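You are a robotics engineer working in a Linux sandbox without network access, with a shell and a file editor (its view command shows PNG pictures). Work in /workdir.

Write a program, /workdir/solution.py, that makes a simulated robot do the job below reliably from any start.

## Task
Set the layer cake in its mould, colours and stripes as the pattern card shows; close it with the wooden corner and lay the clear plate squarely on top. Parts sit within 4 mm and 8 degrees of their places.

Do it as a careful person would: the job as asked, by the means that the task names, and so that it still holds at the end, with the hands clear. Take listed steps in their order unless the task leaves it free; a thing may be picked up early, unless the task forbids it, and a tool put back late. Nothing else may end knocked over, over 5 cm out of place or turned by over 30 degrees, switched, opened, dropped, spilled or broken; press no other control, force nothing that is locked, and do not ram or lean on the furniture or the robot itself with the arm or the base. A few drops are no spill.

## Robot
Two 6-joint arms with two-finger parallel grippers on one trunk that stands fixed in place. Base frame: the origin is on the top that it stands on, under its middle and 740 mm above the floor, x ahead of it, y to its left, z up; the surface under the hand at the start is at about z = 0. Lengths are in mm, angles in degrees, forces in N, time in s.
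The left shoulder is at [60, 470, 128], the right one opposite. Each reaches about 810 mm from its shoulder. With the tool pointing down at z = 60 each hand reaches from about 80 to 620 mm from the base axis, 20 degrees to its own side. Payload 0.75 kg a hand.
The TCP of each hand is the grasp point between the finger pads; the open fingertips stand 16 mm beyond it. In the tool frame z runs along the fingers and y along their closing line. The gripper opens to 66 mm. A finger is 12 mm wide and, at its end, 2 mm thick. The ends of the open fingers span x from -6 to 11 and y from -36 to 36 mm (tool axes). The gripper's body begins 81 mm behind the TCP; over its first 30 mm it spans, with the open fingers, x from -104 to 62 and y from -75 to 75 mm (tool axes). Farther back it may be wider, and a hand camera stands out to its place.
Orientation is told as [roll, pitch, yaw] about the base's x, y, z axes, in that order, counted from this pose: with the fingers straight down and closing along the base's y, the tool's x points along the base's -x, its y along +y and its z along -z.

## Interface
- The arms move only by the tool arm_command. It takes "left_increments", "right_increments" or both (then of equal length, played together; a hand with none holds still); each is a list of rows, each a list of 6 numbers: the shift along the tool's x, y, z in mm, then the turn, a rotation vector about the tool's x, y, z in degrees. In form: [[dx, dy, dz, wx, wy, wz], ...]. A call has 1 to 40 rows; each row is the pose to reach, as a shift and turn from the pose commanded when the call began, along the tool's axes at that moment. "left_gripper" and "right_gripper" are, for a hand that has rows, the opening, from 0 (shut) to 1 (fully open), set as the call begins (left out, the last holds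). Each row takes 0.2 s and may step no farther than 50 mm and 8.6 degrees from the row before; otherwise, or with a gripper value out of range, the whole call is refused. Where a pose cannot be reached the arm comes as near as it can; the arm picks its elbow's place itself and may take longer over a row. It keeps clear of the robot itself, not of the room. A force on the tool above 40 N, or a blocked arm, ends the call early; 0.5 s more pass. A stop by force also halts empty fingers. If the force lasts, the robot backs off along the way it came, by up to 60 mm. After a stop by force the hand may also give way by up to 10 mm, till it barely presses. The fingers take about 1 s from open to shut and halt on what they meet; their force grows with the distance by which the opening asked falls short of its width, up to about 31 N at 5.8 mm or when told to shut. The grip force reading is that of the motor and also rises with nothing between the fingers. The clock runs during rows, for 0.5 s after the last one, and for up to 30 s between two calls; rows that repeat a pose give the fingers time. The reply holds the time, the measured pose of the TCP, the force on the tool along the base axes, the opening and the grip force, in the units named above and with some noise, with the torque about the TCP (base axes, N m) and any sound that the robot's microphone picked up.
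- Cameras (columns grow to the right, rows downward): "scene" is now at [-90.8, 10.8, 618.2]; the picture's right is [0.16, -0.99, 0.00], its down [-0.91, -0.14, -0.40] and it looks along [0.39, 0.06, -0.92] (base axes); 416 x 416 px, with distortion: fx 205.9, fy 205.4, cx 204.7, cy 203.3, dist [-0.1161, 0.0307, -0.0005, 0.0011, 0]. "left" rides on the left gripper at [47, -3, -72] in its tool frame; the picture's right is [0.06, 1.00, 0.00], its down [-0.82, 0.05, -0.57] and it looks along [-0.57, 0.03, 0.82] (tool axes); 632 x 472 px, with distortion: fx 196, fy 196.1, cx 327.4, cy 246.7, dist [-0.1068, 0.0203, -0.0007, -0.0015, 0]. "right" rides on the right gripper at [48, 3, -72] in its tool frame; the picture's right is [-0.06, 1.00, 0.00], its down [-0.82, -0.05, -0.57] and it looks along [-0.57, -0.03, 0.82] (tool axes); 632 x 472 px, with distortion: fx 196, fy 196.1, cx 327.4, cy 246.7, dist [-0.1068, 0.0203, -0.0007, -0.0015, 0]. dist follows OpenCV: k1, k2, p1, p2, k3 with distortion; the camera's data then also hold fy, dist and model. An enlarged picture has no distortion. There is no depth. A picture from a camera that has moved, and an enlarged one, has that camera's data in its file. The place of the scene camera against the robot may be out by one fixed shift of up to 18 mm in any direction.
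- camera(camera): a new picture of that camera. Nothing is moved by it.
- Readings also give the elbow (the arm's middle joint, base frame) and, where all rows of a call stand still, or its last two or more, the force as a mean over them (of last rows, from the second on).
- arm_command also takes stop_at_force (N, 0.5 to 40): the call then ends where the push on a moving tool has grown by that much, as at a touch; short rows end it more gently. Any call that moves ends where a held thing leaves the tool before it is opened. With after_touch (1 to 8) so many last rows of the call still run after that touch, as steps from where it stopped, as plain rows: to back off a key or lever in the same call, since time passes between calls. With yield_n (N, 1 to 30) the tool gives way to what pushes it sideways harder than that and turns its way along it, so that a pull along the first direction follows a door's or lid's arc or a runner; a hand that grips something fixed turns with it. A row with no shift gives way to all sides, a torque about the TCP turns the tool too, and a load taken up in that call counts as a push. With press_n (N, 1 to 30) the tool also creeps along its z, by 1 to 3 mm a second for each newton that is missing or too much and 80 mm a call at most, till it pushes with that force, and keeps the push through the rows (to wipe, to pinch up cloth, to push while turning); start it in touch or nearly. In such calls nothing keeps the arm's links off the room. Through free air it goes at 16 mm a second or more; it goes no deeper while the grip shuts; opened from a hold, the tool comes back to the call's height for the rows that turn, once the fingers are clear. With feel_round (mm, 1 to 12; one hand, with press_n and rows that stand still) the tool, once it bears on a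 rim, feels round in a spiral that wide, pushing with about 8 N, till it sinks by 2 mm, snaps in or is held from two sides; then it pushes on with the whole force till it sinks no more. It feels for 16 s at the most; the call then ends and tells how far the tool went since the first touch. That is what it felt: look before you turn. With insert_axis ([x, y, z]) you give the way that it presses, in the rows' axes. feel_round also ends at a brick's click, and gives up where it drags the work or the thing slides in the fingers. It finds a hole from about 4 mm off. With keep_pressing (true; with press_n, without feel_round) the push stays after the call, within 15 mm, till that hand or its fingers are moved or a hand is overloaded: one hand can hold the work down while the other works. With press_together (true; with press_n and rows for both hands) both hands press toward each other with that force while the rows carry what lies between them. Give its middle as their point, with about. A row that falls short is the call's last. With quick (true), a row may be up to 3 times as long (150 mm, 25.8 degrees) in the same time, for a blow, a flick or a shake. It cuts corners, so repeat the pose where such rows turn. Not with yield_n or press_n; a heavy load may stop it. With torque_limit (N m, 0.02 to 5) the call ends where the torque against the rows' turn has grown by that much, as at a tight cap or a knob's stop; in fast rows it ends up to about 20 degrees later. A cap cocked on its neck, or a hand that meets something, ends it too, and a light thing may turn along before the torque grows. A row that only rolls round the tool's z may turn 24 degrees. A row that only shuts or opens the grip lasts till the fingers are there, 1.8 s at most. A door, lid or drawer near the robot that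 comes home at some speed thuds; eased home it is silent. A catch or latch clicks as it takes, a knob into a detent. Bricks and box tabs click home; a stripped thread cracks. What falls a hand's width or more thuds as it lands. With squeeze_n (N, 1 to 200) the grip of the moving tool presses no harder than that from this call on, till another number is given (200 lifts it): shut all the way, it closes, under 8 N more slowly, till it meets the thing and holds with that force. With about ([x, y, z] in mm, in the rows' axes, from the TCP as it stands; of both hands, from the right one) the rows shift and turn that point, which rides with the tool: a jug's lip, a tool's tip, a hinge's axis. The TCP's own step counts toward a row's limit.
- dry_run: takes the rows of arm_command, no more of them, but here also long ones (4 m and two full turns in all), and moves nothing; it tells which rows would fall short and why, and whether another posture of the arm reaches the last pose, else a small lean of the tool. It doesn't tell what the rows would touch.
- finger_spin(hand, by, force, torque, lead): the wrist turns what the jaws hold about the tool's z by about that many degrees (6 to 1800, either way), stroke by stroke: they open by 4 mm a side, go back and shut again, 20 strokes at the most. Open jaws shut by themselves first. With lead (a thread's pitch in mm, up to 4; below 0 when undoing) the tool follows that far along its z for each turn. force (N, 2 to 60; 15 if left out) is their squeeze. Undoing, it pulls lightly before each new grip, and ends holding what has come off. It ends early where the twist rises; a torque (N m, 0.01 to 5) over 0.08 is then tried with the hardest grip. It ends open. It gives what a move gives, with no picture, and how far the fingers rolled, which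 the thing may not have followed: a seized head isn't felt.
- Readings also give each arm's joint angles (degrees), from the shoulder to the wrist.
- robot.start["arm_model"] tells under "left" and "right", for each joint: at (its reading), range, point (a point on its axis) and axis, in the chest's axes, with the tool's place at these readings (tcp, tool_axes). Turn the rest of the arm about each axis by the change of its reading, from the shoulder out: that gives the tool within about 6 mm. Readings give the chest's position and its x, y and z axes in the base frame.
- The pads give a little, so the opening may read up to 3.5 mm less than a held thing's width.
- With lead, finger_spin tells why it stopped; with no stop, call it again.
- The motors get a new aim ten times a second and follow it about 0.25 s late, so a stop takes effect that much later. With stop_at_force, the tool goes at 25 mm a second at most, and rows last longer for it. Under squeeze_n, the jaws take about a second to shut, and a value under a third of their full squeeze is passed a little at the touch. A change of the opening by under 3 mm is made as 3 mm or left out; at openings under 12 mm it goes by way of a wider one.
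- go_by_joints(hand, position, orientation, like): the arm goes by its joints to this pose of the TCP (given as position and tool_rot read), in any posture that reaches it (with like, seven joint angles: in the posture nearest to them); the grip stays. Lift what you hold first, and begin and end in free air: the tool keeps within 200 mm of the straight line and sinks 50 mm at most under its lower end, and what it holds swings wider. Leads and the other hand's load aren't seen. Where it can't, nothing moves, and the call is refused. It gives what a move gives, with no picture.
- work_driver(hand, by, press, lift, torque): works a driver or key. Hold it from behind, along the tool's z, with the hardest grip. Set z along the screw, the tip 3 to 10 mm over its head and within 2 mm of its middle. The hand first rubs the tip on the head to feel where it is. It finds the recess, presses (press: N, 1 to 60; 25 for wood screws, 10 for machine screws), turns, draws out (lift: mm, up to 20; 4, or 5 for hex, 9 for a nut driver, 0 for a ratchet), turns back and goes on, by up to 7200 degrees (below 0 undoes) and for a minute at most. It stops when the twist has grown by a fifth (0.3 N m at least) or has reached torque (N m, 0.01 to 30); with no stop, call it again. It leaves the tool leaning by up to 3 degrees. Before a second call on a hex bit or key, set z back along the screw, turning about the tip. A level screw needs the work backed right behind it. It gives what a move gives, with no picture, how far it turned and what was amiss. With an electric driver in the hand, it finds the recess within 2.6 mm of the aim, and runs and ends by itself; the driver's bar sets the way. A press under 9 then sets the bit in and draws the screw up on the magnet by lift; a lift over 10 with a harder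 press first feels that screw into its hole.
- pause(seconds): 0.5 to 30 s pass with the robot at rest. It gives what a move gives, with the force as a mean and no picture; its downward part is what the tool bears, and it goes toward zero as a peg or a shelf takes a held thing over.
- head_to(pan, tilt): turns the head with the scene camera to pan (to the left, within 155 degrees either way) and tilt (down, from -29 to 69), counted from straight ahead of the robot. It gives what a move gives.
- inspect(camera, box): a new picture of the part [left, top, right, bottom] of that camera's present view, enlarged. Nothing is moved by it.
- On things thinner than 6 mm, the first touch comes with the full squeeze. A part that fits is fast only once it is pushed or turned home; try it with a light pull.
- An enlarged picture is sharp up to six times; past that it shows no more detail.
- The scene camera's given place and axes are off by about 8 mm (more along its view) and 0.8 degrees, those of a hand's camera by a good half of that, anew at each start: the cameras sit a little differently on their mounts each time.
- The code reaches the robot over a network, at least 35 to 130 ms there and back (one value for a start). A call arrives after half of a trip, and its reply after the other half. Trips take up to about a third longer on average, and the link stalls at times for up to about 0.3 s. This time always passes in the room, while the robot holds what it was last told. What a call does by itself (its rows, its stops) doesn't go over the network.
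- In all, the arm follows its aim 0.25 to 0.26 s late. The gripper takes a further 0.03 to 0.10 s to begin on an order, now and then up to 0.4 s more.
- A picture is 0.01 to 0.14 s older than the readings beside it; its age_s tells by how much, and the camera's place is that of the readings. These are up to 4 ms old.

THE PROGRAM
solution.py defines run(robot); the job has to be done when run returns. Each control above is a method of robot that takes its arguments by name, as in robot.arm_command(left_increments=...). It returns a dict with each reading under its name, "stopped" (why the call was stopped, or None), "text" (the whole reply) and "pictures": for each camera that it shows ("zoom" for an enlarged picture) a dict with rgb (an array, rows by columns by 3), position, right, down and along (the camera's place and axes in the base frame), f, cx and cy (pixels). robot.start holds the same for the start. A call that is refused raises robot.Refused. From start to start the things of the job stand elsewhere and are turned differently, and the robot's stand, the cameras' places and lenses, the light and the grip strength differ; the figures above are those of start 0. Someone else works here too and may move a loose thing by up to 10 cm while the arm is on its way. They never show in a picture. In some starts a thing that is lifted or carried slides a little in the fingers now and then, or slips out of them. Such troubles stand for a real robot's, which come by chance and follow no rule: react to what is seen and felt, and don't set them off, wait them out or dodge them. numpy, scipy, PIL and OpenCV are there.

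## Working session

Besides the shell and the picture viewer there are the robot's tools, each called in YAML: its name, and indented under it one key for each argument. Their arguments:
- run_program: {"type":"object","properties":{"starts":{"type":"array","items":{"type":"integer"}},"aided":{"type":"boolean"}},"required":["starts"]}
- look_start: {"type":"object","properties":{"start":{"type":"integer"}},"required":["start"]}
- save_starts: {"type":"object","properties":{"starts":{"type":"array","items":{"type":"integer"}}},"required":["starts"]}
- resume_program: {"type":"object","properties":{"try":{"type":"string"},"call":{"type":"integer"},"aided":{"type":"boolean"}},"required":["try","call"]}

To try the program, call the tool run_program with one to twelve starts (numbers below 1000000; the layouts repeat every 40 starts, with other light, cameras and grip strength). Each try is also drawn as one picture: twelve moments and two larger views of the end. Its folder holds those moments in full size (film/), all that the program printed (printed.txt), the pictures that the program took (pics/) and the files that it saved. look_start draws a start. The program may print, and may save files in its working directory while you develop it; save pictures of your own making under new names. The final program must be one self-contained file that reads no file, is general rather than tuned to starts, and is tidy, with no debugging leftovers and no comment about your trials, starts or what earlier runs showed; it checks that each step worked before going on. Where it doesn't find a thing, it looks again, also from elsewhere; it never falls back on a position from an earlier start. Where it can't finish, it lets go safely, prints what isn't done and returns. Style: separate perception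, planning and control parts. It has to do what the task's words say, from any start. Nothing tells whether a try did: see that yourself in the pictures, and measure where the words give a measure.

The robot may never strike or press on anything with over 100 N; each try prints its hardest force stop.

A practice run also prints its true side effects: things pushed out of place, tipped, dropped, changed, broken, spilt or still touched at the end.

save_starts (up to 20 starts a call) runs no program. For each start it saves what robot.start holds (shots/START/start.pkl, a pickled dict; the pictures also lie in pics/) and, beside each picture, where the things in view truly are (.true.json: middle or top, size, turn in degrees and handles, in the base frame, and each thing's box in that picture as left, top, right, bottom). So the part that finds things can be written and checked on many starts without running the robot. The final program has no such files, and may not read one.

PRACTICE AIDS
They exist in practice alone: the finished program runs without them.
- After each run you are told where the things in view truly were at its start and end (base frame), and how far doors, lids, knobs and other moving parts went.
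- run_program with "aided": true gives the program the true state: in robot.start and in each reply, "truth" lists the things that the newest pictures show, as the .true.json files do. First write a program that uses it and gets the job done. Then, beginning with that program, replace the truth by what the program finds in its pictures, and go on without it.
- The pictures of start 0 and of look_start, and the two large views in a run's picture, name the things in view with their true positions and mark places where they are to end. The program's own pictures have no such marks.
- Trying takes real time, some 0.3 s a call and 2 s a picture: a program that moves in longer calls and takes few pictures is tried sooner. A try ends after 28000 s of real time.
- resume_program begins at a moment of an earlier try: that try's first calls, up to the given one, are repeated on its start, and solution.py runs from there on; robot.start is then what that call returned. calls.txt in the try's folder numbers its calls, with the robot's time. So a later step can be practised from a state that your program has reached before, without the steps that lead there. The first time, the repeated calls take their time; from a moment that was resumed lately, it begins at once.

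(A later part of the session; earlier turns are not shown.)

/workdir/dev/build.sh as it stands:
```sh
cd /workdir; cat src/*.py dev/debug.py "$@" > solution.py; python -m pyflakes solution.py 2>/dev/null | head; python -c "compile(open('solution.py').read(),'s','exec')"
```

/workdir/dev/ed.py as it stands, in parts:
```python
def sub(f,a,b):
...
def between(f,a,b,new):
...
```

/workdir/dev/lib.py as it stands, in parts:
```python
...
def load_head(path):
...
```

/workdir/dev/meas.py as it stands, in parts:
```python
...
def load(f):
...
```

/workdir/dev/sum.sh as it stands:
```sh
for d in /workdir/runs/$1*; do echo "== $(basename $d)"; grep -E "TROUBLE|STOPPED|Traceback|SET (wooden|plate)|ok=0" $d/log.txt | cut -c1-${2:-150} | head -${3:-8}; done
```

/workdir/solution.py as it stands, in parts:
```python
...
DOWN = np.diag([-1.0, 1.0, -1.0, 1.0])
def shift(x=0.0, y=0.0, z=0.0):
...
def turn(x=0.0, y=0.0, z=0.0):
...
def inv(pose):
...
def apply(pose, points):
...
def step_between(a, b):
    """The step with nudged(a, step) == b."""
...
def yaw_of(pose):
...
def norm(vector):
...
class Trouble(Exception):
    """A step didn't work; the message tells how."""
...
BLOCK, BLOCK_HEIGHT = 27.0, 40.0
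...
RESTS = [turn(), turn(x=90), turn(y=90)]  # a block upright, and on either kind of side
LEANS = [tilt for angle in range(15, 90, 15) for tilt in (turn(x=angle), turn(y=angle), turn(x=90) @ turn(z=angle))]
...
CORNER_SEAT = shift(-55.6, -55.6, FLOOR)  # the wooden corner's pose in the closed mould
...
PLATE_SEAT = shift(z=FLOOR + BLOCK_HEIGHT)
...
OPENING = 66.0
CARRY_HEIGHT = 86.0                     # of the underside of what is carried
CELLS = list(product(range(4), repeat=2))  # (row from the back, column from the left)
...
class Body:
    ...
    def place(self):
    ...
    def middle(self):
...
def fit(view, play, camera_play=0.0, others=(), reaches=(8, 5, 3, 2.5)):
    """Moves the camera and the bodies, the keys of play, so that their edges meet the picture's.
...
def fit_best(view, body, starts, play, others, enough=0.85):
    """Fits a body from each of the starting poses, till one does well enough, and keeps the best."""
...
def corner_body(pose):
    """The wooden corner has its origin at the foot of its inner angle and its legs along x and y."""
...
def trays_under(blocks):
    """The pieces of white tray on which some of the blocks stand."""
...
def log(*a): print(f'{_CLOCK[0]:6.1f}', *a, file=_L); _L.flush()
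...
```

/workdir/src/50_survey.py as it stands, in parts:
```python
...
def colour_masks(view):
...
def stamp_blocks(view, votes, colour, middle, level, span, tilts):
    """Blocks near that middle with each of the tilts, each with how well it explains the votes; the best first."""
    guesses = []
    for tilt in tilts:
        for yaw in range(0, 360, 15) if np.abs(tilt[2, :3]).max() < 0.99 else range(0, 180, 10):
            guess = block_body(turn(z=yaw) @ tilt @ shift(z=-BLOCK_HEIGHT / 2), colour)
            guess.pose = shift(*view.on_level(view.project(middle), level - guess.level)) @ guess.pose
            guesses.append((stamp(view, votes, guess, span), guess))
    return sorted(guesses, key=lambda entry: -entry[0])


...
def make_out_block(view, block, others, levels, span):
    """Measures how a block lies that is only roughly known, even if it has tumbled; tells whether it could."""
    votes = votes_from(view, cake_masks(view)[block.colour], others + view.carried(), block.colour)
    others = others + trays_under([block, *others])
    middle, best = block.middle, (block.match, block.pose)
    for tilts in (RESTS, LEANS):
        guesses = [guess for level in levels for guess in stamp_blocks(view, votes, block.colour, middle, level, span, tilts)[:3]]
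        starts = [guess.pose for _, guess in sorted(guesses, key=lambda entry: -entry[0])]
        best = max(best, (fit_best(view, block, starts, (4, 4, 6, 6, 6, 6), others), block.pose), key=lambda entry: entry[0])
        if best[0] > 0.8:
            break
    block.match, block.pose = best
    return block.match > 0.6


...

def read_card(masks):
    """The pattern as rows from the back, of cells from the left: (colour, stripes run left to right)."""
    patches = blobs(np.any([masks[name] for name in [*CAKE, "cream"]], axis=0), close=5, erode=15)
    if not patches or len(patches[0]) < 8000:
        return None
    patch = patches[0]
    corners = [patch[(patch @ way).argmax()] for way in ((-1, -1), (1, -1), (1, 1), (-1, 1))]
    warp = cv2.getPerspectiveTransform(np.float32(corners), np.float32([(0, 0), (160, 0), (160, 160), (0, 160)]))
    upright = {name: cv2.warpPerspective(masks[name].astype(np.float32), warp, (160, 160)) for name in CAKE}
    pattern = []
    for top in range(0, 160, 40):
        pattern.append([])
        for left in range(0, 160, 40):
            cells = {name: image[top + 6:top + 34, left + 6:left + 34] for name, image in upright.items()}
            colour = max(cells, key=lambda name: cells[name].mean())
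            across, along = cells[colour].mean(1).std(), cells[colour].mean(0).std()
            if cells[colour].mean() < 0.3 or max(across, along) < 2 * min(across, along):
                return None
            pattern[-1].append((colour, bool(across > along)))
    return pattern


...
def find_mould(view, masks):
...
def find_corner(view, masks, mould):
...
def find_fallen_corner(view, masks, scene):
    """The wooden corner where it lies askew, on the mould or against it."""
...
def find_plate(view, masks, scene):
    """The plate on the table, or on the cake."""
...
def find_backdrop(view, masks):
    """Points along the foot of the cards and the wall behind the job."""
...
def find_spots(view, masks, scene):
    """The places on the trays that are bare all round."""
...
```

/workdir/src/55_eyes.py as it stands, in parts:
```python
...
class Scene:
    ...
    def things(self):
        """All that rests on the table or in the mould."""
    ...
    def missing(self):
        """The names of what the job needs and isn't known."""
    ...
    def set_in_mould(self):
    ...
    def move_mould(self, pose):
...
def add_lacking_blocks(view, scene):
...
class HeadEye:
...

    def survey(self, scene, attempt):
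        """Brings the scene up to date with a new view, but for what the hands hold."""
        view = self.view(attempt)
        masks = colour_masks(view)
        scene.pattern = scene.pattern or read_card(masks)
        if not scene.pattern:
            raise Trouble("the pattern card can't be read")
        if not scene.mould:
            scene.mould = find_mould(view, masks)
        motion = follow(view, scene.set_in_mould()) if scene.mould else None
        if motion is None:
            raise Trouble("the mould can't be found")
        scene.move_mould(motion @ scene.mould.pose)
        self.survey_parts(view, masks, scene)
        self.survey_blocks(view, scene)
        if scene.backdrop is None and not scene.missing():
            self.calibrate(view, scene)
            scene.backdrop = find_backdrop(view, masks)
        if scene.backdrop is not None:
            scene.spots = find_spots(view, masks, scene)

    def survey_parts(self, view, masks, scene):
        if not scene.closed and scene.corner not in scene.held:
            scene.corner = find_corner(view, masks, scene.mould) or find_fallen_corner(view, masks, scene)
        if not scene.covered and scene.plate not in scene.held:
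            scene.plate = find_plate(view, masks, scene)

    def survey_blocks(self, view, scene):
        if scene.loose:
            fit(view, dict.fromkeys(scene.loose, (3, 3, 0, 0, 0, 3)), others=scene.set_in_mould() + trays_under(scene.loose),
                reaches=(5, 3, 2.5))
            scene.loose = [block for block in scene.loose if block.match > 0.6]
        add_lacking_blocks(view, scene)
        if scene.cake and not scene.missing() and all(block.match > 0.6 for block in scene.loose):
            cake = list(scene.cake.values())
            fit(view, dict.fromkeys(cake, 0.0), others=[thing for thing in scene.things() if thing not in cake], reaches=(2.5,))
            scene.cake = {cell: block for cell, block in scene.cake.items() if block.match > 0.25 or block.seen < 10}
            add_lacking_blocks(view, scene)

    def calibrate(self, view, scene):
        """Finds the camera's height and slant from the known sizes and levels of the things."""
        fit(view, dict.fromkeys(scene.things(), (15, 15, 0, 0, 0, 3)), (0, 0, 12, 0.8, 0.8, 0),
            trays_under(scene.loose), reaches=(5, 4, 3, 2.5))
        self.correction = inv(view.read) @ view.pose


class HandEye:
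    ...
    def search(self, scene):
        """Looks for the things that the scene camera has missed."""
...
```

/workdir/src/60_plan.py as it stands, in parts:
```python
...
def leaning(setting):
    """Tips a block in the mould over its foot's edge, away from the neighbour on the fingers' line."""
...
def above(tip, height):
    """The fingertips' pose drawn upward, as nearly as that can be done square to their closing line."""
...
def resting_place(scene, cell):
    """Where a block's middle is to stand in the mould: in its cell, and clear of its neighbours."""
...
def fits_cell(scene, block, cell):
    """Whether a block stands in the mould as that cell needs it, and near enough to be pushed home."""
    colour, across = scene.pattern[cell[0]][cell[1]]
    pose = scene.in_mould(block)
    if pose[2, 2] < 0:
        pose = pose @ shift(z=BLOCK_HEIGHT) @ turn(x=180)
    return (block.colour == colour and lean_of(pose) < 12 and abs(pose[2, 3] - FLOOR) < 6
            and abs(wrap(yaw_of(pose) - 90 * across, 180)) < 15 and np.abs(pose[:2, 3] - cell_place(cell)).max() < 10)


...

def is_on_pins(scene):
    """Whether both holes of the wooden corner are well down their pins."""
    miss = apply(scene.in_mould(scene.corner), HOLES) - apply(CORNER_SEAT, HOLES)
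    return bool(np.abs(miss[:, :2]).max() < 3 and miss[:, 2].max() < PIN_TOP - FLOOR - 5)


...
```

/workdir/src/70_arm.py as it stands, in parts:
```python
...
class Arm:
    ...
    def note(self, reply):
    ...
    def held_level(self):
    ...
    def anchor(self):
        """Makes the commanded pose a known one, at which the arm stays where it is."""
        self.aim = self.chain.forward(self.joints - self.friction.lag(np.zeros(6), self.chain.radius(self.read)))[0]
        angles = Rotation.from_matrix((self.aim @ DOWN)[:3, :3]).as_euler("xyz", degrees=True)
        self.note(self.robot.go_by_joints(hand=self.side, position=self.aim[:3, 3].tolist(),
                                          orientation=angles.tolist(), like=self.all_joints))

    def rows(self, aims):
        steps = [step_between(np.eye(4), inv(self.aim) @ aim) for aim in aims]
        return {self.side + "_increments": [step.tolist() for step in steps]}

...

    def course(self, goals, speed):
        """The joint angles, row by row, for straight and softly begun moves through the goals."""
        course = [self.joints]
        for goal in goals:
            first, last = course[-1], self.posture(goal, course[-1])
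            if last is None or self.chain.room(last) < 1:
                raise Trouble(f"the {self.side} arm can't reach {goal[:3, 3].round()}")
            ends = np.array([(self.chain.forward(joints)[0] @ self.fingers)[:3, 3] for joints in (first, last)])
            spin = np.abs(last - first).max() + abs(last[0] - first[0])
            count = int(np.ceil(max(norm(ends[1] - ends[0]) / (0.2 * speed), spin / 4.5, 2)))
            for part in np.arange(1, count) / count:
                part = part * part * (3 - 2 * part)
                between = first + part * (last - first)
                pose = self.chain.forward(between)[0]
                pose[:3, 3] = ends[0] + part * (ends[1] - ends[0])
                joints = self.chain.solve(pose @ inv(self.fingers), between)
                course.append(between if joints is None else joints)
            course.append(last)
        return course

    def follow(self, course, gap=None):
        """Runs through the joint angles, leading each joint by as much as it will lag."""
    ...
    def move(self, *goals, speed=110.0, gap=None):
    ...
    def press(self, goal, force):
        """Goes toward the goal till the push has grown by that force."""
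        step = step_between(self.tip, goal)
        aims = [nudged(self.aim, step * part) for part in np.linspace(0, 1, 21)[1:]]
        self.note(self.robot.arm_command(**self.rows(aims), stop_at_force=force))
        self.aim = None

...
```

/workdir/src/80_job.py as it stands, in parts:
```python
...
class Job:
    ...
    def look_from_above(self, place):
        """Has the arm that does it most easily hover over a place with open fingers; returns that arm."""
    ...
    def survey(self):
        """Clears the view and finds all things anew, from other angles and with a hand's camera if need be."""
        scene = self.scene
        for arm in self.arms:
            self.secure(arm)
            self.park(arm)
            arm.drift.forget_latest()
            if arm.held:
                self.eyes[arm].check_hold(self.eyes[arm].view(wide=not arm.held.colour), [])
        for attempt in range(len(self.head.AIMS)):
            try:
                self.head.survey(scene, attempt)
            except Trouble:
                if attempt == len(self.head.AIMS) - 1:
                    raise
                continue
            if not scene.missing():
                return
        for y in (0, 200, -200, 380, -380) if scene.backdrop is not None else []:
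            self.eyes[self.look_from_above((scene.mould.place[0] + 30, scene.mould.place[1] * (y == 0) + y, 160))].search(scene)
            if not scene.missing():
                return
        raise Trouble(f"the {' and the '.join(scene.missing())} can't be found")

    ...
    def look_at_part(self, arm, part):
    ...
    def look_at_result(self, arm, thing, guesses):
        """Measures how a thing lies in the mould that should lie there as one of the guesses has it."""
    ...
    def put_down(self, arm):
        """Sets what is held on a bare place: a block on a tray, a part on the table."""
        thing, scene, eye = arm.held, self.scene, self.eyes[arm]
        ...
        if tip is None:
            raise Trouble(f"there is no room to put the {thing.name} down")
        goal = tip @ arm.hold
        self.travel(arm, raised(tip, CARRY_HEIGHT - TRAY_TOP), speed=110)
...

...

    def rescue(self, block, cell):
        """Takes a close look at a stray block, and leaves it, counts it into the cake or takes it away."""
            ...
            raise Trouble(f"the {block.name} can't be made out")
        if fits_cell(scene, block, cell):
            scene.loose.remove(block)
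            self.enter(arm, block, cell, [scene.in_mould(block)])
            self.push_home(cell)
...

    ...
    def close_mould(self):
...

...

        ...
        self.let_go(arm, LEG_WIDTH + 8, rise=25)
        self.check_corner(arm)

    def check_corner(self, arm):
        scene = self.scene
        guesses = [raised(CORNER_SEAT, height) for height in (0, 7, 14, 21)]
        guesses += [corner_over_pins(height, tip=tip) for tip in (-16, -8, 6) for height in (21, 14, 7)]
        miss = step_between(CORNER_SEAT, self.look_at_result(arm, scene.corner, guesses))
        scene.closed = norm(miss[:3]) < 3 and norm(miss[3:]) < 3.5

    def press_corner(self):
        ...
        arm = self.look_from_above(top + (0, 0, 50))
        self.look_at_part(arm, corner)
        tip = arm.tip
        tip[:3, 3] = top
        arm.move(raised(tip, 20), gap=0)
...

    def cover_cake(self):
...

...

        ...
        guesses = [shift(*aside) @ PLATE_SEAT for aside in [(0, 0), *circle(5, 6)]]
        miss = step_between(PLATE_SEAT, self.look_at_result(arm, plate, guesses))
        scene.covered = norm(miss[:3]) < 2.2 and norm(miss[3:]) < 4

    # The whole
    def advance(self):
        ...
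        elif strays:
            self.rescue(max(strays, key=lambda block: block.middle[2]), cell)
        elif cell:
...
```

```bash
cd /workdir && sh dev/sum.sh 023 220 40; cd dev && python endview.py 023; python stats.py 023
```

```text
== 023_start21
 726.3   SET wooden corner 1 [-55.88 -55.68  25.85] lean 0.6 yaw -0.5 m=0.97/141
 769.4   SET plate 1 [-0.85  0.94 66.  ] lean 0.0 yaw 0.0 m=0.76/20
== 023_start22
 210.0 TROUBLE the orange block isn't where it was
 732.6   SET wooden corner 1 [-55.92 -56.52  24.84] lean 0.7 yaw 0.2 m=1.00/141
 773.8   SET plate 1 [-1.13 -0.19 66.  ] lean 0.0 yaw 0.0 m=0.79/32
 791.9 TROUBLE the purple block lies where no hand can take it
023_start22 195.3 (0, 3) ('left', 'purple', '13', '(90, 0.0, 0)') [ 0.27 -1.77] ('0.4', '-0.3', '0.93')
023_start22 810.6 (3, 3) ('right', 'purple', '7', '(90, 12.0, 0)') [83.9  1.5] ('0.5', '0.4', '0.98')
33 [ 2.72  0.12 -0.01  0.98] [14.36  0.71  0.34  0.02]
[(0.61, 'start22', '42', '267'), (0.82, 'start22', '7', '209'), (0.83, 'start22', '26', '163'), (0.87, 'start21', '158', '217'), (0.87, 'start21', '30', '222'), (0.88, 'start21', '110', '299'), (0.88, 'start22', '132', '146'), (0.89, 'start21', '129', '157'), (0.89, 'start21', '26', '171'), (0.89, 'start21', '59', '359'), (0.89, 'start21', '60', '357'), (0.89, 'start22', '175', '713'), (0.9, 'start21', '19', '218'), (0.9, 'start21', '29', '245')]
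```

View /workdir/runs/023_start21/film.png

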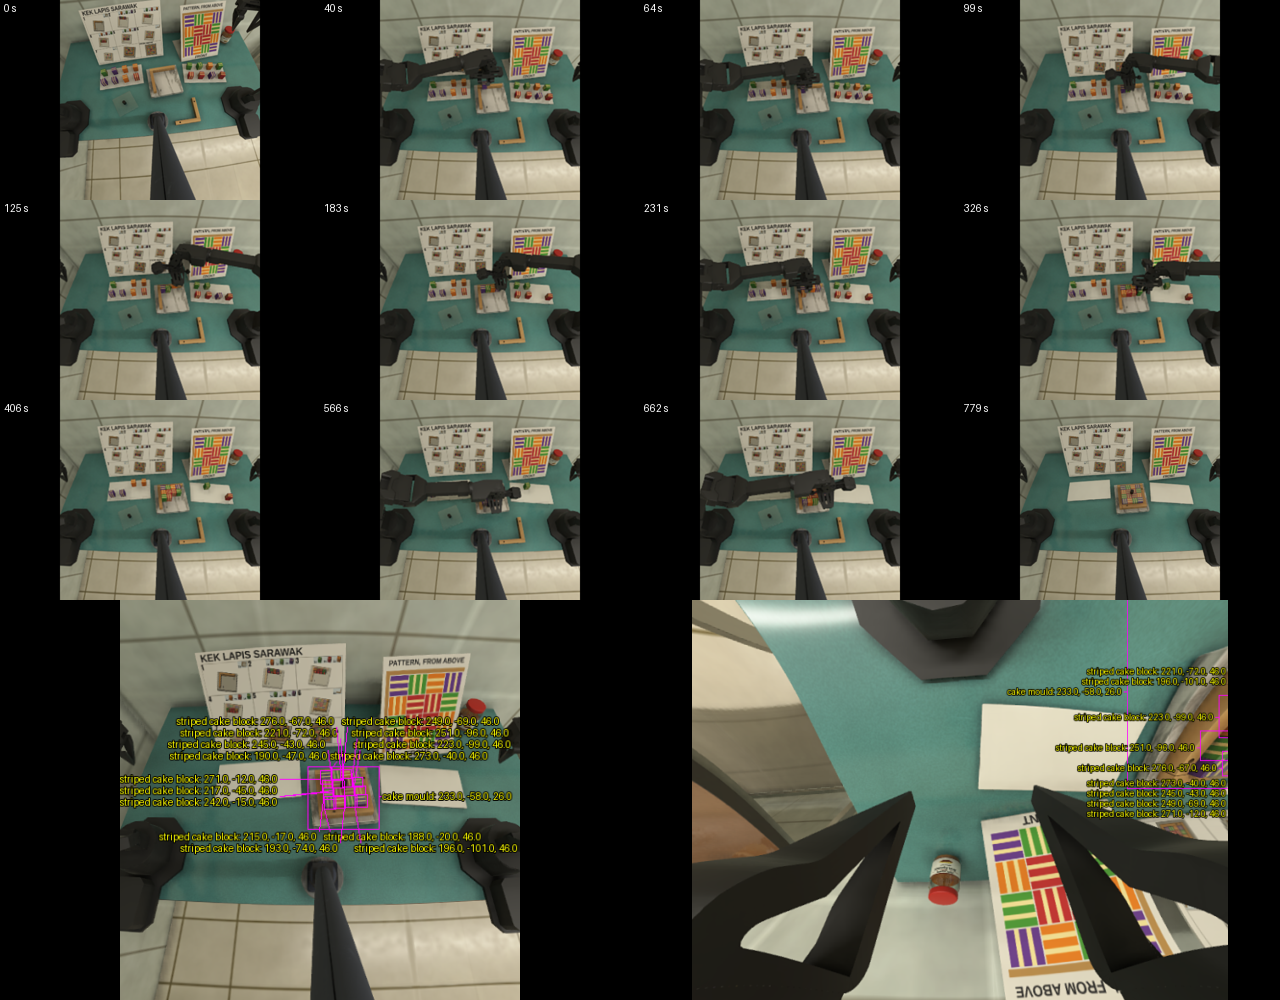

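```bash
cd /workdir && tail -42 runs/023_start22/log.txt | cut -c1-240; grep -n -B12 -A8 "orange block isn't" runs/023_start22/log.txt | cut -c1-220
```

```text
 750.1  look 169 l ok=1 m=1.00/32 tip [ 38.9 148.1 100.8] corr [ 0.83  1.29  3.63  0.37  0.33 -0.03] t=0.1
 750.1    rim [1.   0.76]
 751.9  look 170 l ok=1 m=1.00/38 tip [ 36.5 146.6  39.4] corr [-0.69  0.26 -2.23 -0.23  0.44 -0.18] t=0.0
 751.9    rim [0.   0.63]
 753.1  look 171 l ok=1 m=1.00/42 tip [ 36.8 146.4  13.8] corr [-0.47 -0.33 -0.92  0.03  0.42 -0.32] t=0.0
 753.1    rim [-1.    0.57]
 754.4    settle 1 [-0.11 -0.06 -0.9 ] [-0.02 -0.39 -0.32]
 756.0   grip 0 -> 17.2 22.3
 757.2    rim [1.   0.49]
 757.2    hold ok=1 m=1.00/42 change [ 0.    0.    0.   -0.01  0.   -1.  ] gap 17.2 22.3
 764.1  look 173 l ok=1 m=0.94/688 tip [217.6  33.2  95.6] corr [-0.07 -0.75  0.46  0.26 -0.23 -0.08] t=0.6
 764.1    rim [0.   0.49]
 764.1    hold ok=1 m=1.00/42 change [ 0.  0. -0.  0.  0. -0.] gap 17.2 22.2
 765.9  look 174 l ok=1 m=0.92/703 tip [218.1  33.1  83.1] corr [ 0.15  0.04 -0.91  0.05  0.31 -0.02] t=0.6
 765.9    rim [0.  0.3]
 765.9    hold ok=1 m=1.00/42 change [-0.  0.  0. -0. -0.  0.] gap 17.2 21.6
 767.7  look 175 l ok=1 m=0.89/713 tip [218.1  34.   79.8] corr [-0.05  0.09  0.08  0.   -0.   -0.03] t=0.4
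 767.7    rim [-0.5   0.37]
 767.7    hold ok=1 m=1.00/42 change [ 0.  -0.   0.   0.  -0.   0.5] gap 17.2 21.9
 770.3    settle 2 [ 0.06 -0.05 -0.22] [ 0.14 -0.24 -0.26]
 771.5   grip 32.0 -> 32.4 0.1
 773.8  look 176 l ok=1 m=0.94/794 tip [218.6  31.6 123.2] corr [-0.12 -0.29  0.38  0.03 -0.27  0.04] t=0.6
 773.8    rim [0.   0.49]
 773.8   SET plate 1 [-1.13 -0.19 66.  ] lean 0.0 yaw 0.0 m=0.79/32
 782.5 SURVEY 177 0 mould (array([218.7,  34.4,   0. ]), np.float64(6.3)) loose 1 min match 0.35 t=1.4 []
 782.5 STATE ('rescue', (0, 3)) 577
 791.9  look 178 l ok=1 m=0.94/896 tip [285.6  -2.2 134.8] corr [ 0.29 -0.82 -0.45  0.61 -0.08  0.06] t=0.6
 791.9 MAKEOUT 178 1 purple block [285.  -0.  46.] -> [261.9  -1.8  56.8] lean 2 m=0.90 t=1.7
 791.9 TROUBLE the purple block lies where no hand can take it
 801.6 SURVEY 179 0 mould (array([218.7,  34.4,   0. ]), np.float64(6.3)) loose 1 min match 0.85 t=1.0 []
 801.6 STATE ('rescue', (0, 3)) 586
 810.6  look 180 l ok=1 m=0.93/989 tip [258.4  -2.5 132.4] corr [ 0.36 -0.89 -0.16  0.53 -0.28  0.06] t=0.4
 810.6 MAKEOUT 180 1 purple block [259.  -1.  57.] -> [264.9  -1.1  46.8] lean 1 m=1.00 t=1.3
 810.6  look 181 l ok=1 m=0.95/1162 tip [258.6  -2.2 131.6] corr [ 0.24  0.3  -0.42  0.02  0.1   0.22] t=0.7
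 810.6   SET purple block 1 [ 42.5  -39.9   26.55] lean 0.5 yaw 0.4 m=0.98/55
 820.2 SURVEY 182 0 mould (array([218.6,  34.3,   0. ]), np.float64(6.1)) loose 0 min match 1 t=0.7 []
 820.2    cake (  0.7, -0.3,  0.2) (  0.3,  0.1, -0.1) (  0.5, -1.5,  0.3) (  1.1,  1.5,  0.4)
 820.2    cake ( -0.3, -0.5,  0.3) (  0.3,  0.1,  0.4) (  0.7,  0.4,  0.3) (  0.7,  1.0,  0.2)
 820.2    cake (  0.2, -0.2, -0.3) ( -0.3,  0.1,  0.3) (  0.1,  0.8,  0.1) (  0.3,  0.2,  0.1)
 820.2    cake ( -0.9,  0.8, -0.3) (  0.4,  1.1,  0.3) (  0.6,  1.7,  0.1) (  0.5, -0.8,  0.1)
 820.2 left fingers [ 0.72 -0.78 17.04] learnt [-0.01  0.09 -0.01 -0.03  0.15  0.07  0.08  0.12 -0.25  0.01  0.02 -0.03]
 820.2 right fingers [-3.93 -1.3  20.04] learnt [ 0.01 -0.15  0.01  0.01  0.21  0.08  0.05 -0.02 -0.13  0.    0.08  0.06]
84- 190.0  look 38 l ok=1 m=0.91/338 tip [264.2  -5.8  59.1] corr [-0.1   0.55 -0.03 -0.4   0.03 -0.06] t=0.2
85- 190.0    hold ok=1 m=0.89/130 change [ 0. -0. -0. -0.  0.  0.] gap 24.6 2.0
86- 191.4    settle 1 [ 0.08 -0.04 -0.62] [-0.    0.   -0.06]
87- 191.4  look 39 l ok=1 m=0.92/325 tip [265.   -4.2  54.3] corr [ 0.37 -0.21 -0.3   0.16  0.03 -0.04] t=0.2
88- 191.4    hold ok=1 m=0.86/120 change [-0.  0.  0.  0.  0. -0.] gap 24.6 2.4
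89- 192.9   grip 31.5 -> 31.6 0.0
90- 195.3  look 40 l ok=1 m=0.95/516 tip [264.1  -4.7 101.6] corr [ 0.04 -0.29 -0.07  0.36 -0.02  0.09] t=0.4
91- 195.3   SET purple block 1 [ 41.67 -43.17  26.23] lean 0.4 yaw -0.3 m=0.93/87
92- 195.3 STATE ('lay_block', (1, 0)) 130
93- 195.3 PLAN (1, 0) left orange [278. 291.   7.] pickyaw -81 (0, 0.0, 0) 45.0 0.5 t=0.8
94- 208.6  look 41 l ok=1 m=0.99/140 tip [278.2 292.2 115.9] corr [-0.15 -0.25  1.07  0.16 -0.33  0.17] t=0.1
95- 210.0  look 42 l ok=1 m=0.61/267 tip [276.1 290.5  60.6] corr [-2.05 -1.3  -0.8   0.16 -0.01  1.89] t=0.9
96: 210.0 TROUBLE the orange block isn't where it was
97- 216.7    rim [-11.5    0.85]
98- 216.7 SURVEY 43 0 mould (array([218.1,  34. ,   0. ]), np.float64(6.1)) loose 12 min match 0.87 t=2.4 [('orange', array([277., 351.,  27.]), 0, 0.87)]
99- 216.7 STATE ('lay_block', (1, 0)) 143
100- 216.7 PLAN (1, 0) left orange [277. 351.   7.] pickyaw -79 (0, 0.0, 0) 45.0 0.4 t=0.5
101- 224.3  look 44 l ok=1 m=0.97/233 tip [277.5 352.2 115.3] corr [ 0.31  0.25  0.3  -0.01 -0.14  0.06] t=0.1
102- 225.8  look 45 l ok=1 m=0.98/347 tip [277.  351.1  61.9] corr [-0.14  0.49 -0.04 -0.03 -0.06  0.05] t=0.2
103- 227.2  look 46 l ok=1 m=0.97/339 tip [275.9 351.1  40. ] corr [-0.07 -0.41  0.11 -0.03 -0.07 -0.05] t=0.2
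104- 228.5    settle 1 [0.63 0.42 0.12] [-0.08 -0.06  0.01]
```

View /workdir/dev/view/a.png

```text
The path /workdir/dev/view/a.png does not exist. Please provide a valid path.
```

```bash
cd /workdir && cat dev/endview.py; cat dev/lib.py; ls view dev/view 2>/dev/null | head; python -c "
import cv2
im=cv2.imread('runs/023_start22/looks/177head.jpg'); print(im.shape)
import pickle,numpy as np
d=pickle.load(open('runs/023_start22/looks/177head.pkl','rb'))
a=d['rgb'][...,::-1]
h,w=a.shape[:2]
y0,y1,x0,x1=int(h*.45),int(h*.85),int(w*.35),int(w*.6)
cv2.imwrite('view/b.png',cv2.resize(np.hstack([a[y0:y1,x0:x1],im[y0:y1,x0:x1]]),None,fx=2,fy=2,interpolation=cv2.INTER_CUBIC))"
```

```text
from lib import *
def crop(run):
    fs=sorted(glob.glob(f'/workdir/runs/{run}/looks/*head.pkl'))
    v,sc=load_head(fs[-1][:-8]); im=np.clip(v.rgb[...,::-1],0,255).astype(np.uint8)
    v0,_=load_head(fs[0][:-8])
    m=sc.mould.pose
    g=np.mgrid[-100:100:.6,-100:100:.6]; P=np.dstack([-g[0],-g[1],np.full(g[0].shape,66.)])
    top=v.pick(im,v.project(apply(m,P)))
    cv2.putText(top,run,(4,14),0,.5,(0,0,0),2)
    for r in range(4):
        for c in range(4):
            col,ac=sc.pattern[r][c]; x,y=338+c*20,10+r*20
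            if c==0 and r==0: top=np.hstack([top,np.full((top.shape[0],88,3),255,np.uint8)])
            cv2.rectangle(top,(x,y),(x+18,y+18),CAKE[col][::-1],-1)
            for k in (5,12): cv2.rectangle(top,*(((x,y+k),(x+18,y+k+1)) if ac else ((x+k,y),(x+k+1,y+18))),CREAM[::-1],-1)
    return top
if __name__=='__main__':
    runs=[os.path.basename(r) for a in sys.argv[1:] for r in sorted(glob.glob('/workdir/runs/'+a+'*'))]
    mont([crop(r) for r in runs],'/workdir/view/a.png',min(4,len(runs)),1)
import glob, json, pickle, sys, os
for _f in sorted(glob.glob('/workdir/src/*.py')):
    exec(compile(open(_f).read(),_f,'exec'))
np.set_printoptions(suppress=True,linewidth=200,precision=2)
sys.path.insert(0,'/workdir/dev')
from mont import mont
def loadpic(f):
    f=f.replace('.png',''); d=json.load(open(f+'.json')); d['rgb']=cv2.imread(f+'.png')[...,::-1].copy(); return d
def overlay(view,bodies,others=(),k=1):
    im=np.clip(view.rgb[...,::-1],0,255).astype(np.uint8); im=cv2.resize(im,None,fx=k,fy=k,interpolation=cv2.INTER_CUBIC) if k!=1 else im.copy()
    m=Marks(view,bodies,others)
    if len(m.owner)==0: return im
    f,n,c=m.measure(view,2.5); p=m.locate(view)[1]; e=abs(((f-p)*n).sum(1))
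    for u,a,b in zip(p,e,c):
        cv2.circle(im,tuple(int(round(v)) for v in (u+.5)*k-.5),1,(255,0,255) if b<=.1 else (0,255,0) if a<.6 else (0,255,255) if a<1.2 else (0,0,255),-1)
    return im
def plot(panels,out,cols,w=310,h=260):
    ims=[]
    for title,series in panels:
        im=np.full((h,w,3),255,np.uint8); series=[np.asarray(s,float) for s in series]
        ys=np.concatenate([s if s.ndim==1 else s[:,1] for s in series]); lo,hi=ys.min(),ys.max()+1e-9
        xs=np.concatenate([np.arange(len(s)) if s.ndim==1 else s[:,0] for s in series]); xl,xh=xs.min(),xs.max()+1e-9
        for s,c in zip(series,[(200,80,0),(0,0,220),(0,150,0),(0,140,220),(150,0,150),(0,0,0)]*3):
            x,y=(np.arange(len(s)),s) if s.ndim==1 else s.T
            p=np.c_[10+(x-xl)/(xh-xl)*(w-20),h-15-(y-lo)/(hi-lo)*(h-40)].astype(np.int32)
            if s.ndim==1: cv2.polylines(im,[p],False,c,1,cv2.LINE_AA)
            for u in p: cv2.circle(im,tuple(u.tolist()),2,c,-1)
        cv2.putText(im,f'{title} y[{lo:.2f},{hi:.2f}] x[{xl:.1f},{xh:.1f}]',(4,14),0,.42,(0,0,0),1,cv2.LINE_AA); cv2.rectangle(im,(0,0),(w-1,h-1),(150,150,150))
        ims.append(im)
    mont(ims,out,cols,1)
def undist(p,k=1):
    K=np.array([[p['f'],0,p['cx']],[0,p['fy'],p['cy']],[0,0,1]]); K2=K.copy(); K2[1,1]=p['f']; K2[:2]*=k
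    h,w=p['rgb'].shape[:2]; m=cv2.initUndistortRectifyMap(K,np.array(p['dist']),None,K2,(w*k,h*k),cv2.CV_32FC1)
    return dict(p,rgb=cv2.remap(p['rgb'],*m,cv2.INTER_CUBIC),f=K2[0,0],cx=K2[0,2],cy=K2[1,2])
def mkbody(st,gap=27):
    colour,ns,ne,pose=st[:4]
    if colour: return block_body(pose.copy(),colour)
    if ns==4 and ne==8: return fingers_body(pose.copy(),gap+.5)
    if ne in (72,84): return plate_body(pose.copy())
    if ne in (18,58): return corner_body(pose.copy())
    return mould_body(pose.copy())
def load_look(path,after=True):
    d=pickle.load(open(path,'rb')); P=d['pose']
    v=View(dict(rgb=d['rgb'],f=d['f'],cx=d['centre'][0],cy=d['centre'][1],position=P[:3,3],right=P[:3,0],down=P[:3,1],along=P[:3,2]))
    R=[mkbody(s,d['gap']) for s in d['riders']]
    for r in R: v.carry(r)
    if after: v.pose=d['after'][0].copy(); v.carried()
    B=[mkbody(s) for s in (d['after'][1] if after else d['bodies'])]
    return v,B,R,d

def _blank(name): return object.__new__(globals()[name])
class _Loader(pickle.Unpickler):
    def persistent_load(self, p): return None if p in ('robot','paint') else globals()[p[6:]]
def repaint(scene):
    for b in [*scene.loose,*scene.cake.values(),*[h for h in scene.held if h.colour]]:
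        n=block_body(b.pose,b.colour); b.solids,b.edges=n.solids,n.edges
    return scene
def load_head(path):
    d=pickle.load(open(path+'head.pkl','rb')); P=d['pose']
    v=View(dict(rgb=d['rgb'],f=d['f'],cx=d['centre'][0],cy=d['centre'][1],position=P[:3,3],right=P[:3,0],down=P[:3,1],along=P[:3,2])); v.read=d['read']
    return v,repaint(_Loader(open(path+'scene.pkl','rb')).load())

def load_w(path):
    d=pickle.load(open('/workdir/runs/'+path+'w.pkl','rb')); d['after']=None
    P=d['pose']; v=View(dict(rgb=d['rgb'],f=d['f'],cx=d['centre'][0],cy=d['centre'][1],position=P[:3,3],right=P[:3,0],down=P[:3,1],along=P[:3,2]))
    R=[mkbody(s,d['gap']) for s in d['riders']]
    B=[mkbody(s) for s in d['bodies']]
    if len(R)>1: B=[b for b in B if len(b.edges)!=len(R[1].edges) or b.colour]
    v.carry(R[0])
    return v,B,R,d
def shown(v,bodies):
    px=np.mgrid[:v.size[1]:2,:v.size[0]:2][::-1].reshape(2,-1).T
    c=render(v,bodies,px)[1].reshape(len(range(0,v.size[1],2)),-1,3)
    return cv2.resize(c[...,::-1].astype(np.uint8),tuple(v.size))
view:
a.png
b.png
(760, 1068, 3)
```

View /workdir/view/b.png

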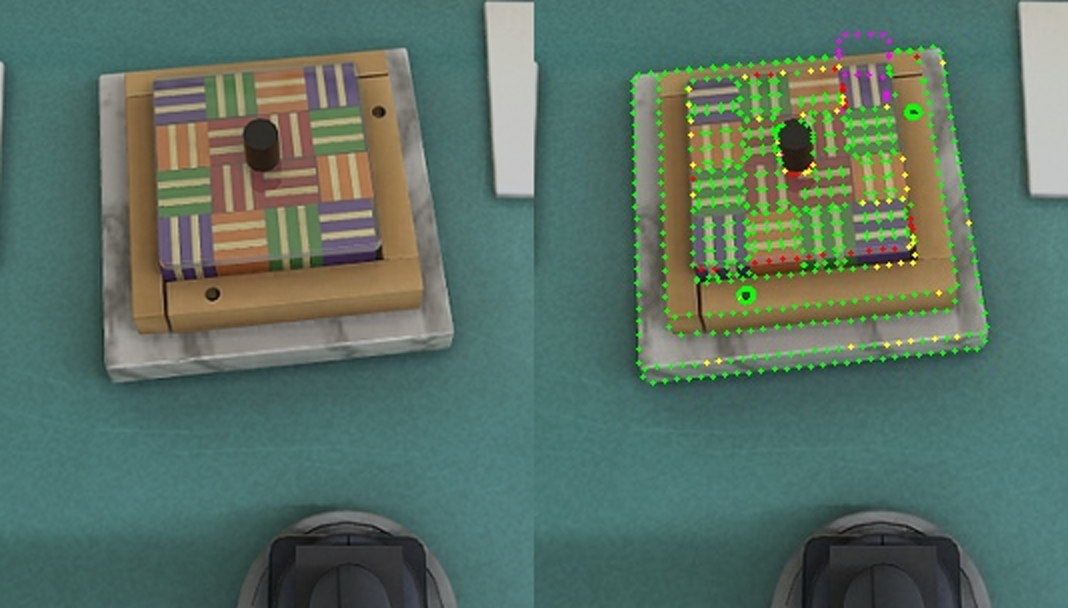

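```bash
cd /workdir && cat dev/ed.py && python - <<'EOF'
exec(open('dev/ed.py').read())
f='src/55_eyes.py'
between(f,'''    def survey(self, scene, attempt):''','''    def calibrate(self, view, scene):''','''    def survey(self, scene, attempt):
        """Brings the scene up to date with a new view, but for what the hands hold."""
        view = self.view(attempt)
        masks = colour_masks(view)
        scene.pattern = scene.pattern or read_card(masks)
        if not scene.pattern:
            raise Trouble("the pattern card can't be read")
        self.survey_mould(view, masks, scene)
        self.survey_parts(view, masks, scene)
        self.survey_blocks(view, scene)
        if scene.backdrop is None:
            self.calibrate(view, scene)
            scene.backdrop = find_backdrop(view, masks)
        scene.spots = find_spots(view, masks, scene)

    def survey_mould(self, view, masks, scene):
        motion = follow(view, scene.set_in_mould()) if scene.mould else None
        if motion is not None:
            return scene.move_mould(motion @ scene.mould.pose)
        found = find_mould(view, masks)
        if not found:
            raise Trouble("the mould can't be found")
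        scene.mould = scene.mould or found
        scene.move_mould(found.pose)

    def survey_parts(self, view, masks, scene):
        scene.closed = scene.closed and is_in_place(view, scene.corner, scene.things())
        scene.covered = scene.covered and is_in_place(view, scene.plate, scene.things())
        if not scene.closed and scene.corner not in scene.held:
            scene.corner = find_corner(view, masks, scene.mould) or find_fallen_corner(view, masks, scene)
        if not scene.covered and scene.plate not in scene.held:
            scene.plate = find_plate(view, masks, scene)

    def survey_blocks(self, view, scene):
        if scene.loose:
            others = scene.set_in_mould() + trays_under(scene.loose)
            fit(view, dict.fromkeys(scene.loose, (3, 3, 0, 0, 0, 3)), others=others, reaches=(5, 3, 2.5))
            scene.loose = [block for block in scene.loose if block.match > 0.6]
        add_lacking_blocks(view, scene)
        if not scene.closed and not scene.missing() and all(block.is_known for block in scene.loose):
            scene.cake = {cell: block for cell, block in scene.cake.items() if is_in_place(view, block, scene.things())}
            add_lacking_blocks(view, scene)

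''')
f='src/50_survey.py'
sub(f,'''def read_card(masks):''','''def is_in_place(view, thing, things):
    """Whether one of the things is still about where it was, or too well hidden to tell."""
    probe = copy.copy(thing)
    fit(view, {probe: (2, 2, 0, 0, 0, 2)}, others=[other for other in things if other is not thing], reaches=(4, 3, 2.5))
    return probe.match > 0.35 or probe.seen < 10


def read_card(masks):''')
sub(f,'''    for tilts in (RESTS, LEANS):
        guesses = [guess for level in levels for guess in stamp_blocks(view, votes, block.colour, middle, level, span, tilts)[:3]]
        starts = [guess.pose for _, guess in sorted(guesses, key=lambda entry: -entry[0])]
        best = max(best, (fit_best(view, block, starts, (4, 4, 6, 6, 6, 6), others), block.pose), key=lambda entry: entry[0])
''','''    guesses = []
    for tilts, play in ((RESTS, (4, 4, 0.5, 0.5, 0.5, 6)), (LEANS, (4, 4, 6, 6, 6, 6))):
        for level in levels:
            guesses += stamp_blocks(view, votes, block.colour, middle, level, span, tilts)[:3]
        starts = [guess.pose for _, guess in sorted(guesses, key=lambda entry: -entry[0])]
        best = max(best, (fit_best(view, block, starts, play, others), block.pose), key=lambda entry: entry[0])
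''')
f='src/60_plan.py'
sub(f,'''    if pose[2, 2] < 0:
        pose = pose @ shift(z=BLOCK_HEIGHT) @ turn(x=180)
''','')
sub(f,'''def is_on_pins(scene):''','''def is_seated(pose, seat, shift_limit, turn_limit):
    miss = step_between(seat, pose)
    return norm(miss[:3]) < shift_limit and norm(miss[3:]) < turn_limit


def is_on_pins(scene):''')
f='src/70_arm.py'
sub(f,'''        self.note(self.robot.go_by_joints(hand=self.side, position=self.aim[:3, 3].tolist(),
                                          orientation=angles.tolist(), like=self.all_joints))
''','''        try:
            self.note(self.robot.go_by_joints(hand=self.side, position=self.aim[:3, 3].tolist(),
                                              orientation=angles.tolist(), like=self.all_joints))
        except self.robot.Refused:
            self.aim = self.read
''')
between(f,'''    def rows(self, aims):''','''    def course(self, goals, speed):''','''    def command(self, aims, **options):
        rows = [step_between(np.eye(4), inv(self.aim) @ aim).tolist() for aim in aims]
        try:
            reply = self.robot.arm_command(**{self.side + "_increments": rows}, **options)
        except self.robot.Refused as refusal:
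            raise Trouble(f"a move of the {self.side} arm was refused: {refusal}") from refusal
        self.aim = aims[-1]
        self.note(reply)
        return reply

    def play(self, aims, gap=None, squeeze=None):
        options = {} if gap is None else {self.side + "_gripper": float(np.clip(gap / OPENING, 0, 1))}
        if squeeze:
            options["squeeze_n"] = squeeze
        reply = self.command(aims, **options)
        short = [key for key in reply if key.startswith(self.side + " hand")]
        if reply["stopped"] or short:
            self.aim = None
            raise Trouble(f"the {self.side} arm was stopped: {reply['stopped'] or short[0]}")

''')
sub(f,'''        self.note(self.robot.arm_command(**self.rows(aims), stop_at_force=force))
''','''        self.command(aims, stop_at_force=force)
''')
f='src/80_job.py'
sub(f,'''        for y in (0, 200, -200, 380, -380) if scene.backdrop is not None else []:
            self.eyes[self.look_from_above((scene.mould.place[0] + 30, scene.mould.place[1] * (y == 0) + y, 160))].search(scene)
''','''        for y in (scene.mould.place[1], 200, -200, 380, -380):
            self.eyes[self.look_from_above((scene.mould.place[0] + 30, y, 160))].search(scene)
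''')
sub(f,'''            raise Trouble(f"there is no room to put the {thing.name} down")
''','''            tip = arm.source @ inv(arm.hold)
''')
sub(f,'''"""Sets what is held on a bare place: a block on a tray, a part on the table."""''','''"""Sets what is held on a bare place, a block on a tray and a part on the table, or else where it was."""''')
sub(f,'''    def rescue(self, block, cell):''','''    def rescue(self, block):''')
sub(f,'''        if fits_cell(scene, block, cell):
            scene.loose.remove(block)
''','''        cell = next((cell for cell in CELLS if cell not in scene.cake and fits_cell(scene, block, cell)), None)
        if cell:
            scene.loose.remove(block)
''')
sub(f,'''self.rescue(max(strays, key=lambda block: block.middle[2]), cell)''','''self.rescue(max(strays, key=lambda block: block.middle[2]))''')
sub(f,'''        miss = step_between(CORNER_SEAT, self.look_at_result(arm, scene.corner, guesses))
        scene.closed = norm(miss[:3]) < 3 and norm(miss[3:]) < 3.5
''','''        scene.closed = is_seated(self.look_at_result(arm, scene.corner, guesses), CORNER_SEAT, 3, 3.5)
''')
sub(f,'''        self.look_at_part(arm, corner)
        tip = arm.tip
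''','''        self.check_corner(arm)
        if scene.closed:
            return
        tip = arm.tip
''')
sub(f,'''        miss = step_between(PLATE_SEAT, self.look_at_result(arm, plate, guesses))
        scene.covered = norm(miss[:3]) < 2.2 and norm(miss[3:]) < 4
''','''        scene.covered = is_seated(self.look_at_result(arm, plate, guesses), PLATE_SEAT, 2.5, 4)
''')
EOF
cat > dev/inj.py <<'EOF'

# ---- fault injection ----
MOST_STEPS, MOST_MISHAPS = 120, 50
_RNG = np.random.default_rng(int(abs(time.time() * 1000)) % 2 ** 31)
_DROP = dict.fromkeys(CELLS[1::3], None); _sb = Job.set_block
def set_block(self, transfer, cell):
    if cell not in _DROP: return _sb(self, transfer, cell)
    part = _DROP.pop(cell); part = _RNG.uniform(0, 1) if part is None else part
    arm, scene = transfer.arm, self.scene
    turned = transfer.setting.heading - 90 * round(yaw_of(transfer.grasp @ DOWN) / 90)
    goal = scene.mould.pose @ shift(*resting_place(scene, cell) - 4, CARRY_HEIGHT) @ leaning(transfer.setting) @ turn(z=turned) @ inv(arm.hold)
    arm.move(above(arm.tip, CARRY_HEIGHT - arm.held_level()), speed=70)
    course = arm.course([goal], 110)
    k = int(np.clip(part * len(course), 1, len(course) - 2))
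    arm.follow(course[:k + 1])
    log('INJECT', cell, round(part, 2), (arm.tip @ arm.hold)[:3, 3], 'in mould', apply(inv(scene.mould.pose), (arm.tip @ arm.hold)[:3, 3]))
    if _RNG.uniform() < 0.6:
        arm.follow([arm.joints, arm.joints + np.r_[0, 0, 0, _RNG.uniform(-4, 4, 2), 0], arm.joints + np.r_[0, 0, 0, _RNG.uniform(-4, 4, 2), 0]])
    arm.follow([arm.joints, *course[k + 1:k + 4]], gap=34)
    raise Trouble('injected drop')
Job.set_block = set_block
EOF
sh dev/build.sh dev/inj.py && python -c "import ast;ast.parse(open('solution.py').read())" && cd dev && cat > t14.py <<'EOF'
from lib import *
for f in sorted(glob.glob('/workdir/runs/02[13]*/looks/*head.pkl')):
    v,sc=load_head(f[:-8])
    if not sc.cake: continue
    if sc.corner: sc.corner.solids=corner_body(sc.corner.pose).solids
    m=follow(v,sc.set_in_mould()); sc.move_mould(m@sc.mould.pose)
    out=[]
    for t in sc.set_in_mould()[1:]:
        p=copy.copy(t); fit(v,{p:(2,2,0,0,0,2)},others=[o for o in sc.things() if o is not t],reaches=(4,3,2.5)); out.append((round(p.match,2),round(p.seen)))
    print(f[14:26],f[-11:-8],len(sc.cake),sorted(out)[:3],out[-2:] if sc.covered else '')
EOF
python t14.py
```

```text
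def sub(f,a,b):
    s=open(f).read(); assert a in s,(f,a); open(f,'w').write(s.replace(a,b))
def between(f,a,b,new):
    s=open(f).read(); i=s.index(a); j=s.index(b,i) if b else len(s); open(f,'w').write(s[:i]+new+s[j:])
021_start12/ 051 5 [(0.97, 39), (0.98, 45), (1.0, 26)] 
021_start12/ 170 16 [(0.88, 32), (0.88, 37), (0.92, 30)] [(0.99, 133), (0.93, 27)]
021_start13/ 167 16 [(0.94, 16), (0.95, 21), (0.96, 24)] [(1.0, 109), (1.0, 22)]
021_start14/ 024 2 [(0.91, 23), (1.0, 50)] 
021_start14/ 170 16 [(0.8, 10), (0.88, 32), (0.89, 19)] [(1.0, 107), (0.96, 27)]
021_start15/ 015 1 [(1.0, 34)] 
021_start15/ 170 16 [(0.05, 19), (0.79, 33), (0.86, 21)] [(1.0, 124), (0.93, 28)]
021_start16/ 087 9 [(0.9, 48), (0.97, 29), (0.99, 32)] 
021_start16/ 170 16 [(0.71, 31), (0.85, 23), (0.88, 32)] [(1.0, 129), (0.71, 31)]
021_start17/ 167 16 [(0.0, 0), (0.0, 0), (0.81, 21)] [(1.0, 99), (1.0, 35)]
021_start18/ 167 16 [(0.76, 29), (0.92, 12), (0.93, 25)] [(1.0, 108), (0.76, 29)]
021_start19/ 163 16 [(0.9, 31), (1.0, 15), (1.0, 21)] 
021_start19/ 172 16 [(0.88, 26), (0.88, 29), (0.9, 31)] [(1.0, 129), (0.88, 26)]
021_start20/ 167 16 [(0.78, 32), (0.87, 30), (0.89, 28)] [(1.0, 107), (0.93, 29)]
021_start21/ 159 16 [(0.97, 29), (1.0, 12), (1.0, 13)] 
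021_start21/ 160 16 [(0.97, 29), (1.0, 12), (1.0, 13)] 
021_start21/ 161 16 [(0.97, 29), (1.0, 12), (1.0, 13)] 
021_start21/ 162 16 [(0.97, 29), (1.0, 12), (1.0, 13)] 
021_start21/ 163 16 [(0.97, 29), (1.0, 12), (1.0, 13)] 
021_start21/ 164 16 [(0.97, 29), (1.0, 12), (1.0, 13)] 
021_start21/ 165 16 [(0.97, 29), (1.0, 12), (1.0, 13)] 
021_start22/ 018 1 [(0.97, 35)] 
021_start22/ 021 1 [(0.97, 35)] 
021_start22/ 027 1 [(0.97, 35)] 
021_start22/ 030 1 [(0.97, 35)] 
021_start22/ 036 1 [(0.97, 35)] 
021_start22/ 039 1 [(0.97, 35)] 
021_start22/ 045 1 [(0.97, 35)] 
021_start22/ 048 1 [(0.97, 35)] 
021_start22/ 054 1 [(0.97, 35)] 
021_start22/ 057 1 [(0.97, 35)] 
021_start22/ 063 1 [(0.97, 35)] 
021_start22/ 066 1 [(0.97, 35)] 
021_start22/ 072 1 [(0.97, 35)] 
021_start22/ 075 1 [(0.97, 35)] 
021_start23/ 106 11 [(0.87, 15), (0.93, 15), (1.0, 7)] 
021_start23/ 107 11 [(0.87, 15), (0.93, 15), (0.96, 20)] 
021_start23/ 108 11 [(0.87, 15), (0.93, 15), (0.96, 20)] 
021_start23/ 109 11 [(0.87, 15), (0.93, 15), (0.97, 35)] 
021_start23/ 110 11 [(0.87, 15), (0.93, 15), (0.97, 30)] 
021_start23/ 111 11 [(0.87, 15), (0.93, 15), (1.0, 7)] 
021_start23/ 112 11 [(0.87, 15), (0.93, 15), (1.0, 7)] 
023_start21/ 175 16 [(0.8, 10), (0.93, 27), (0.96, 25)] [(1.0, 101), (0.93, 27)]
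023_start22/ 043 4 [(0.98, 43), (1.0, 25), (1.0, 27)] 
023_start22/ 177 16 [(0.89, 32), (0.92, 31), (0.95, 20)] [(1.0, 111), (0.96, 28)]
023_start22/ 179 15 [(0.88, 15), (0.89, 32), (0.95, 20)] [(1.0, 111), (0.96, 28)]
023_start22/ 182 16 [(0.88, 15), (0.89, 31), (0.9, 30)] [(1.0, 111), (0.96, 28)]
```

```bash
cd /workdir && sed -i 's/return probe.match > 0.35 or probe.seen < 10/return probe.match > 0.55 or probe.seen < 10/' src/50_survey.py && sh dev/build.sh dev/inj.py && cat dev/sum.sh
```

```text
for d in /workdir/runs/$1*; do echo "== $(basename $d)"; grep -E "TROUBLE|STOPPED|Traceback|SET (wooden|plate)|ok=0" $d/log.txt | cut -c1-${2:-150} | head -${3:-8}; done
```

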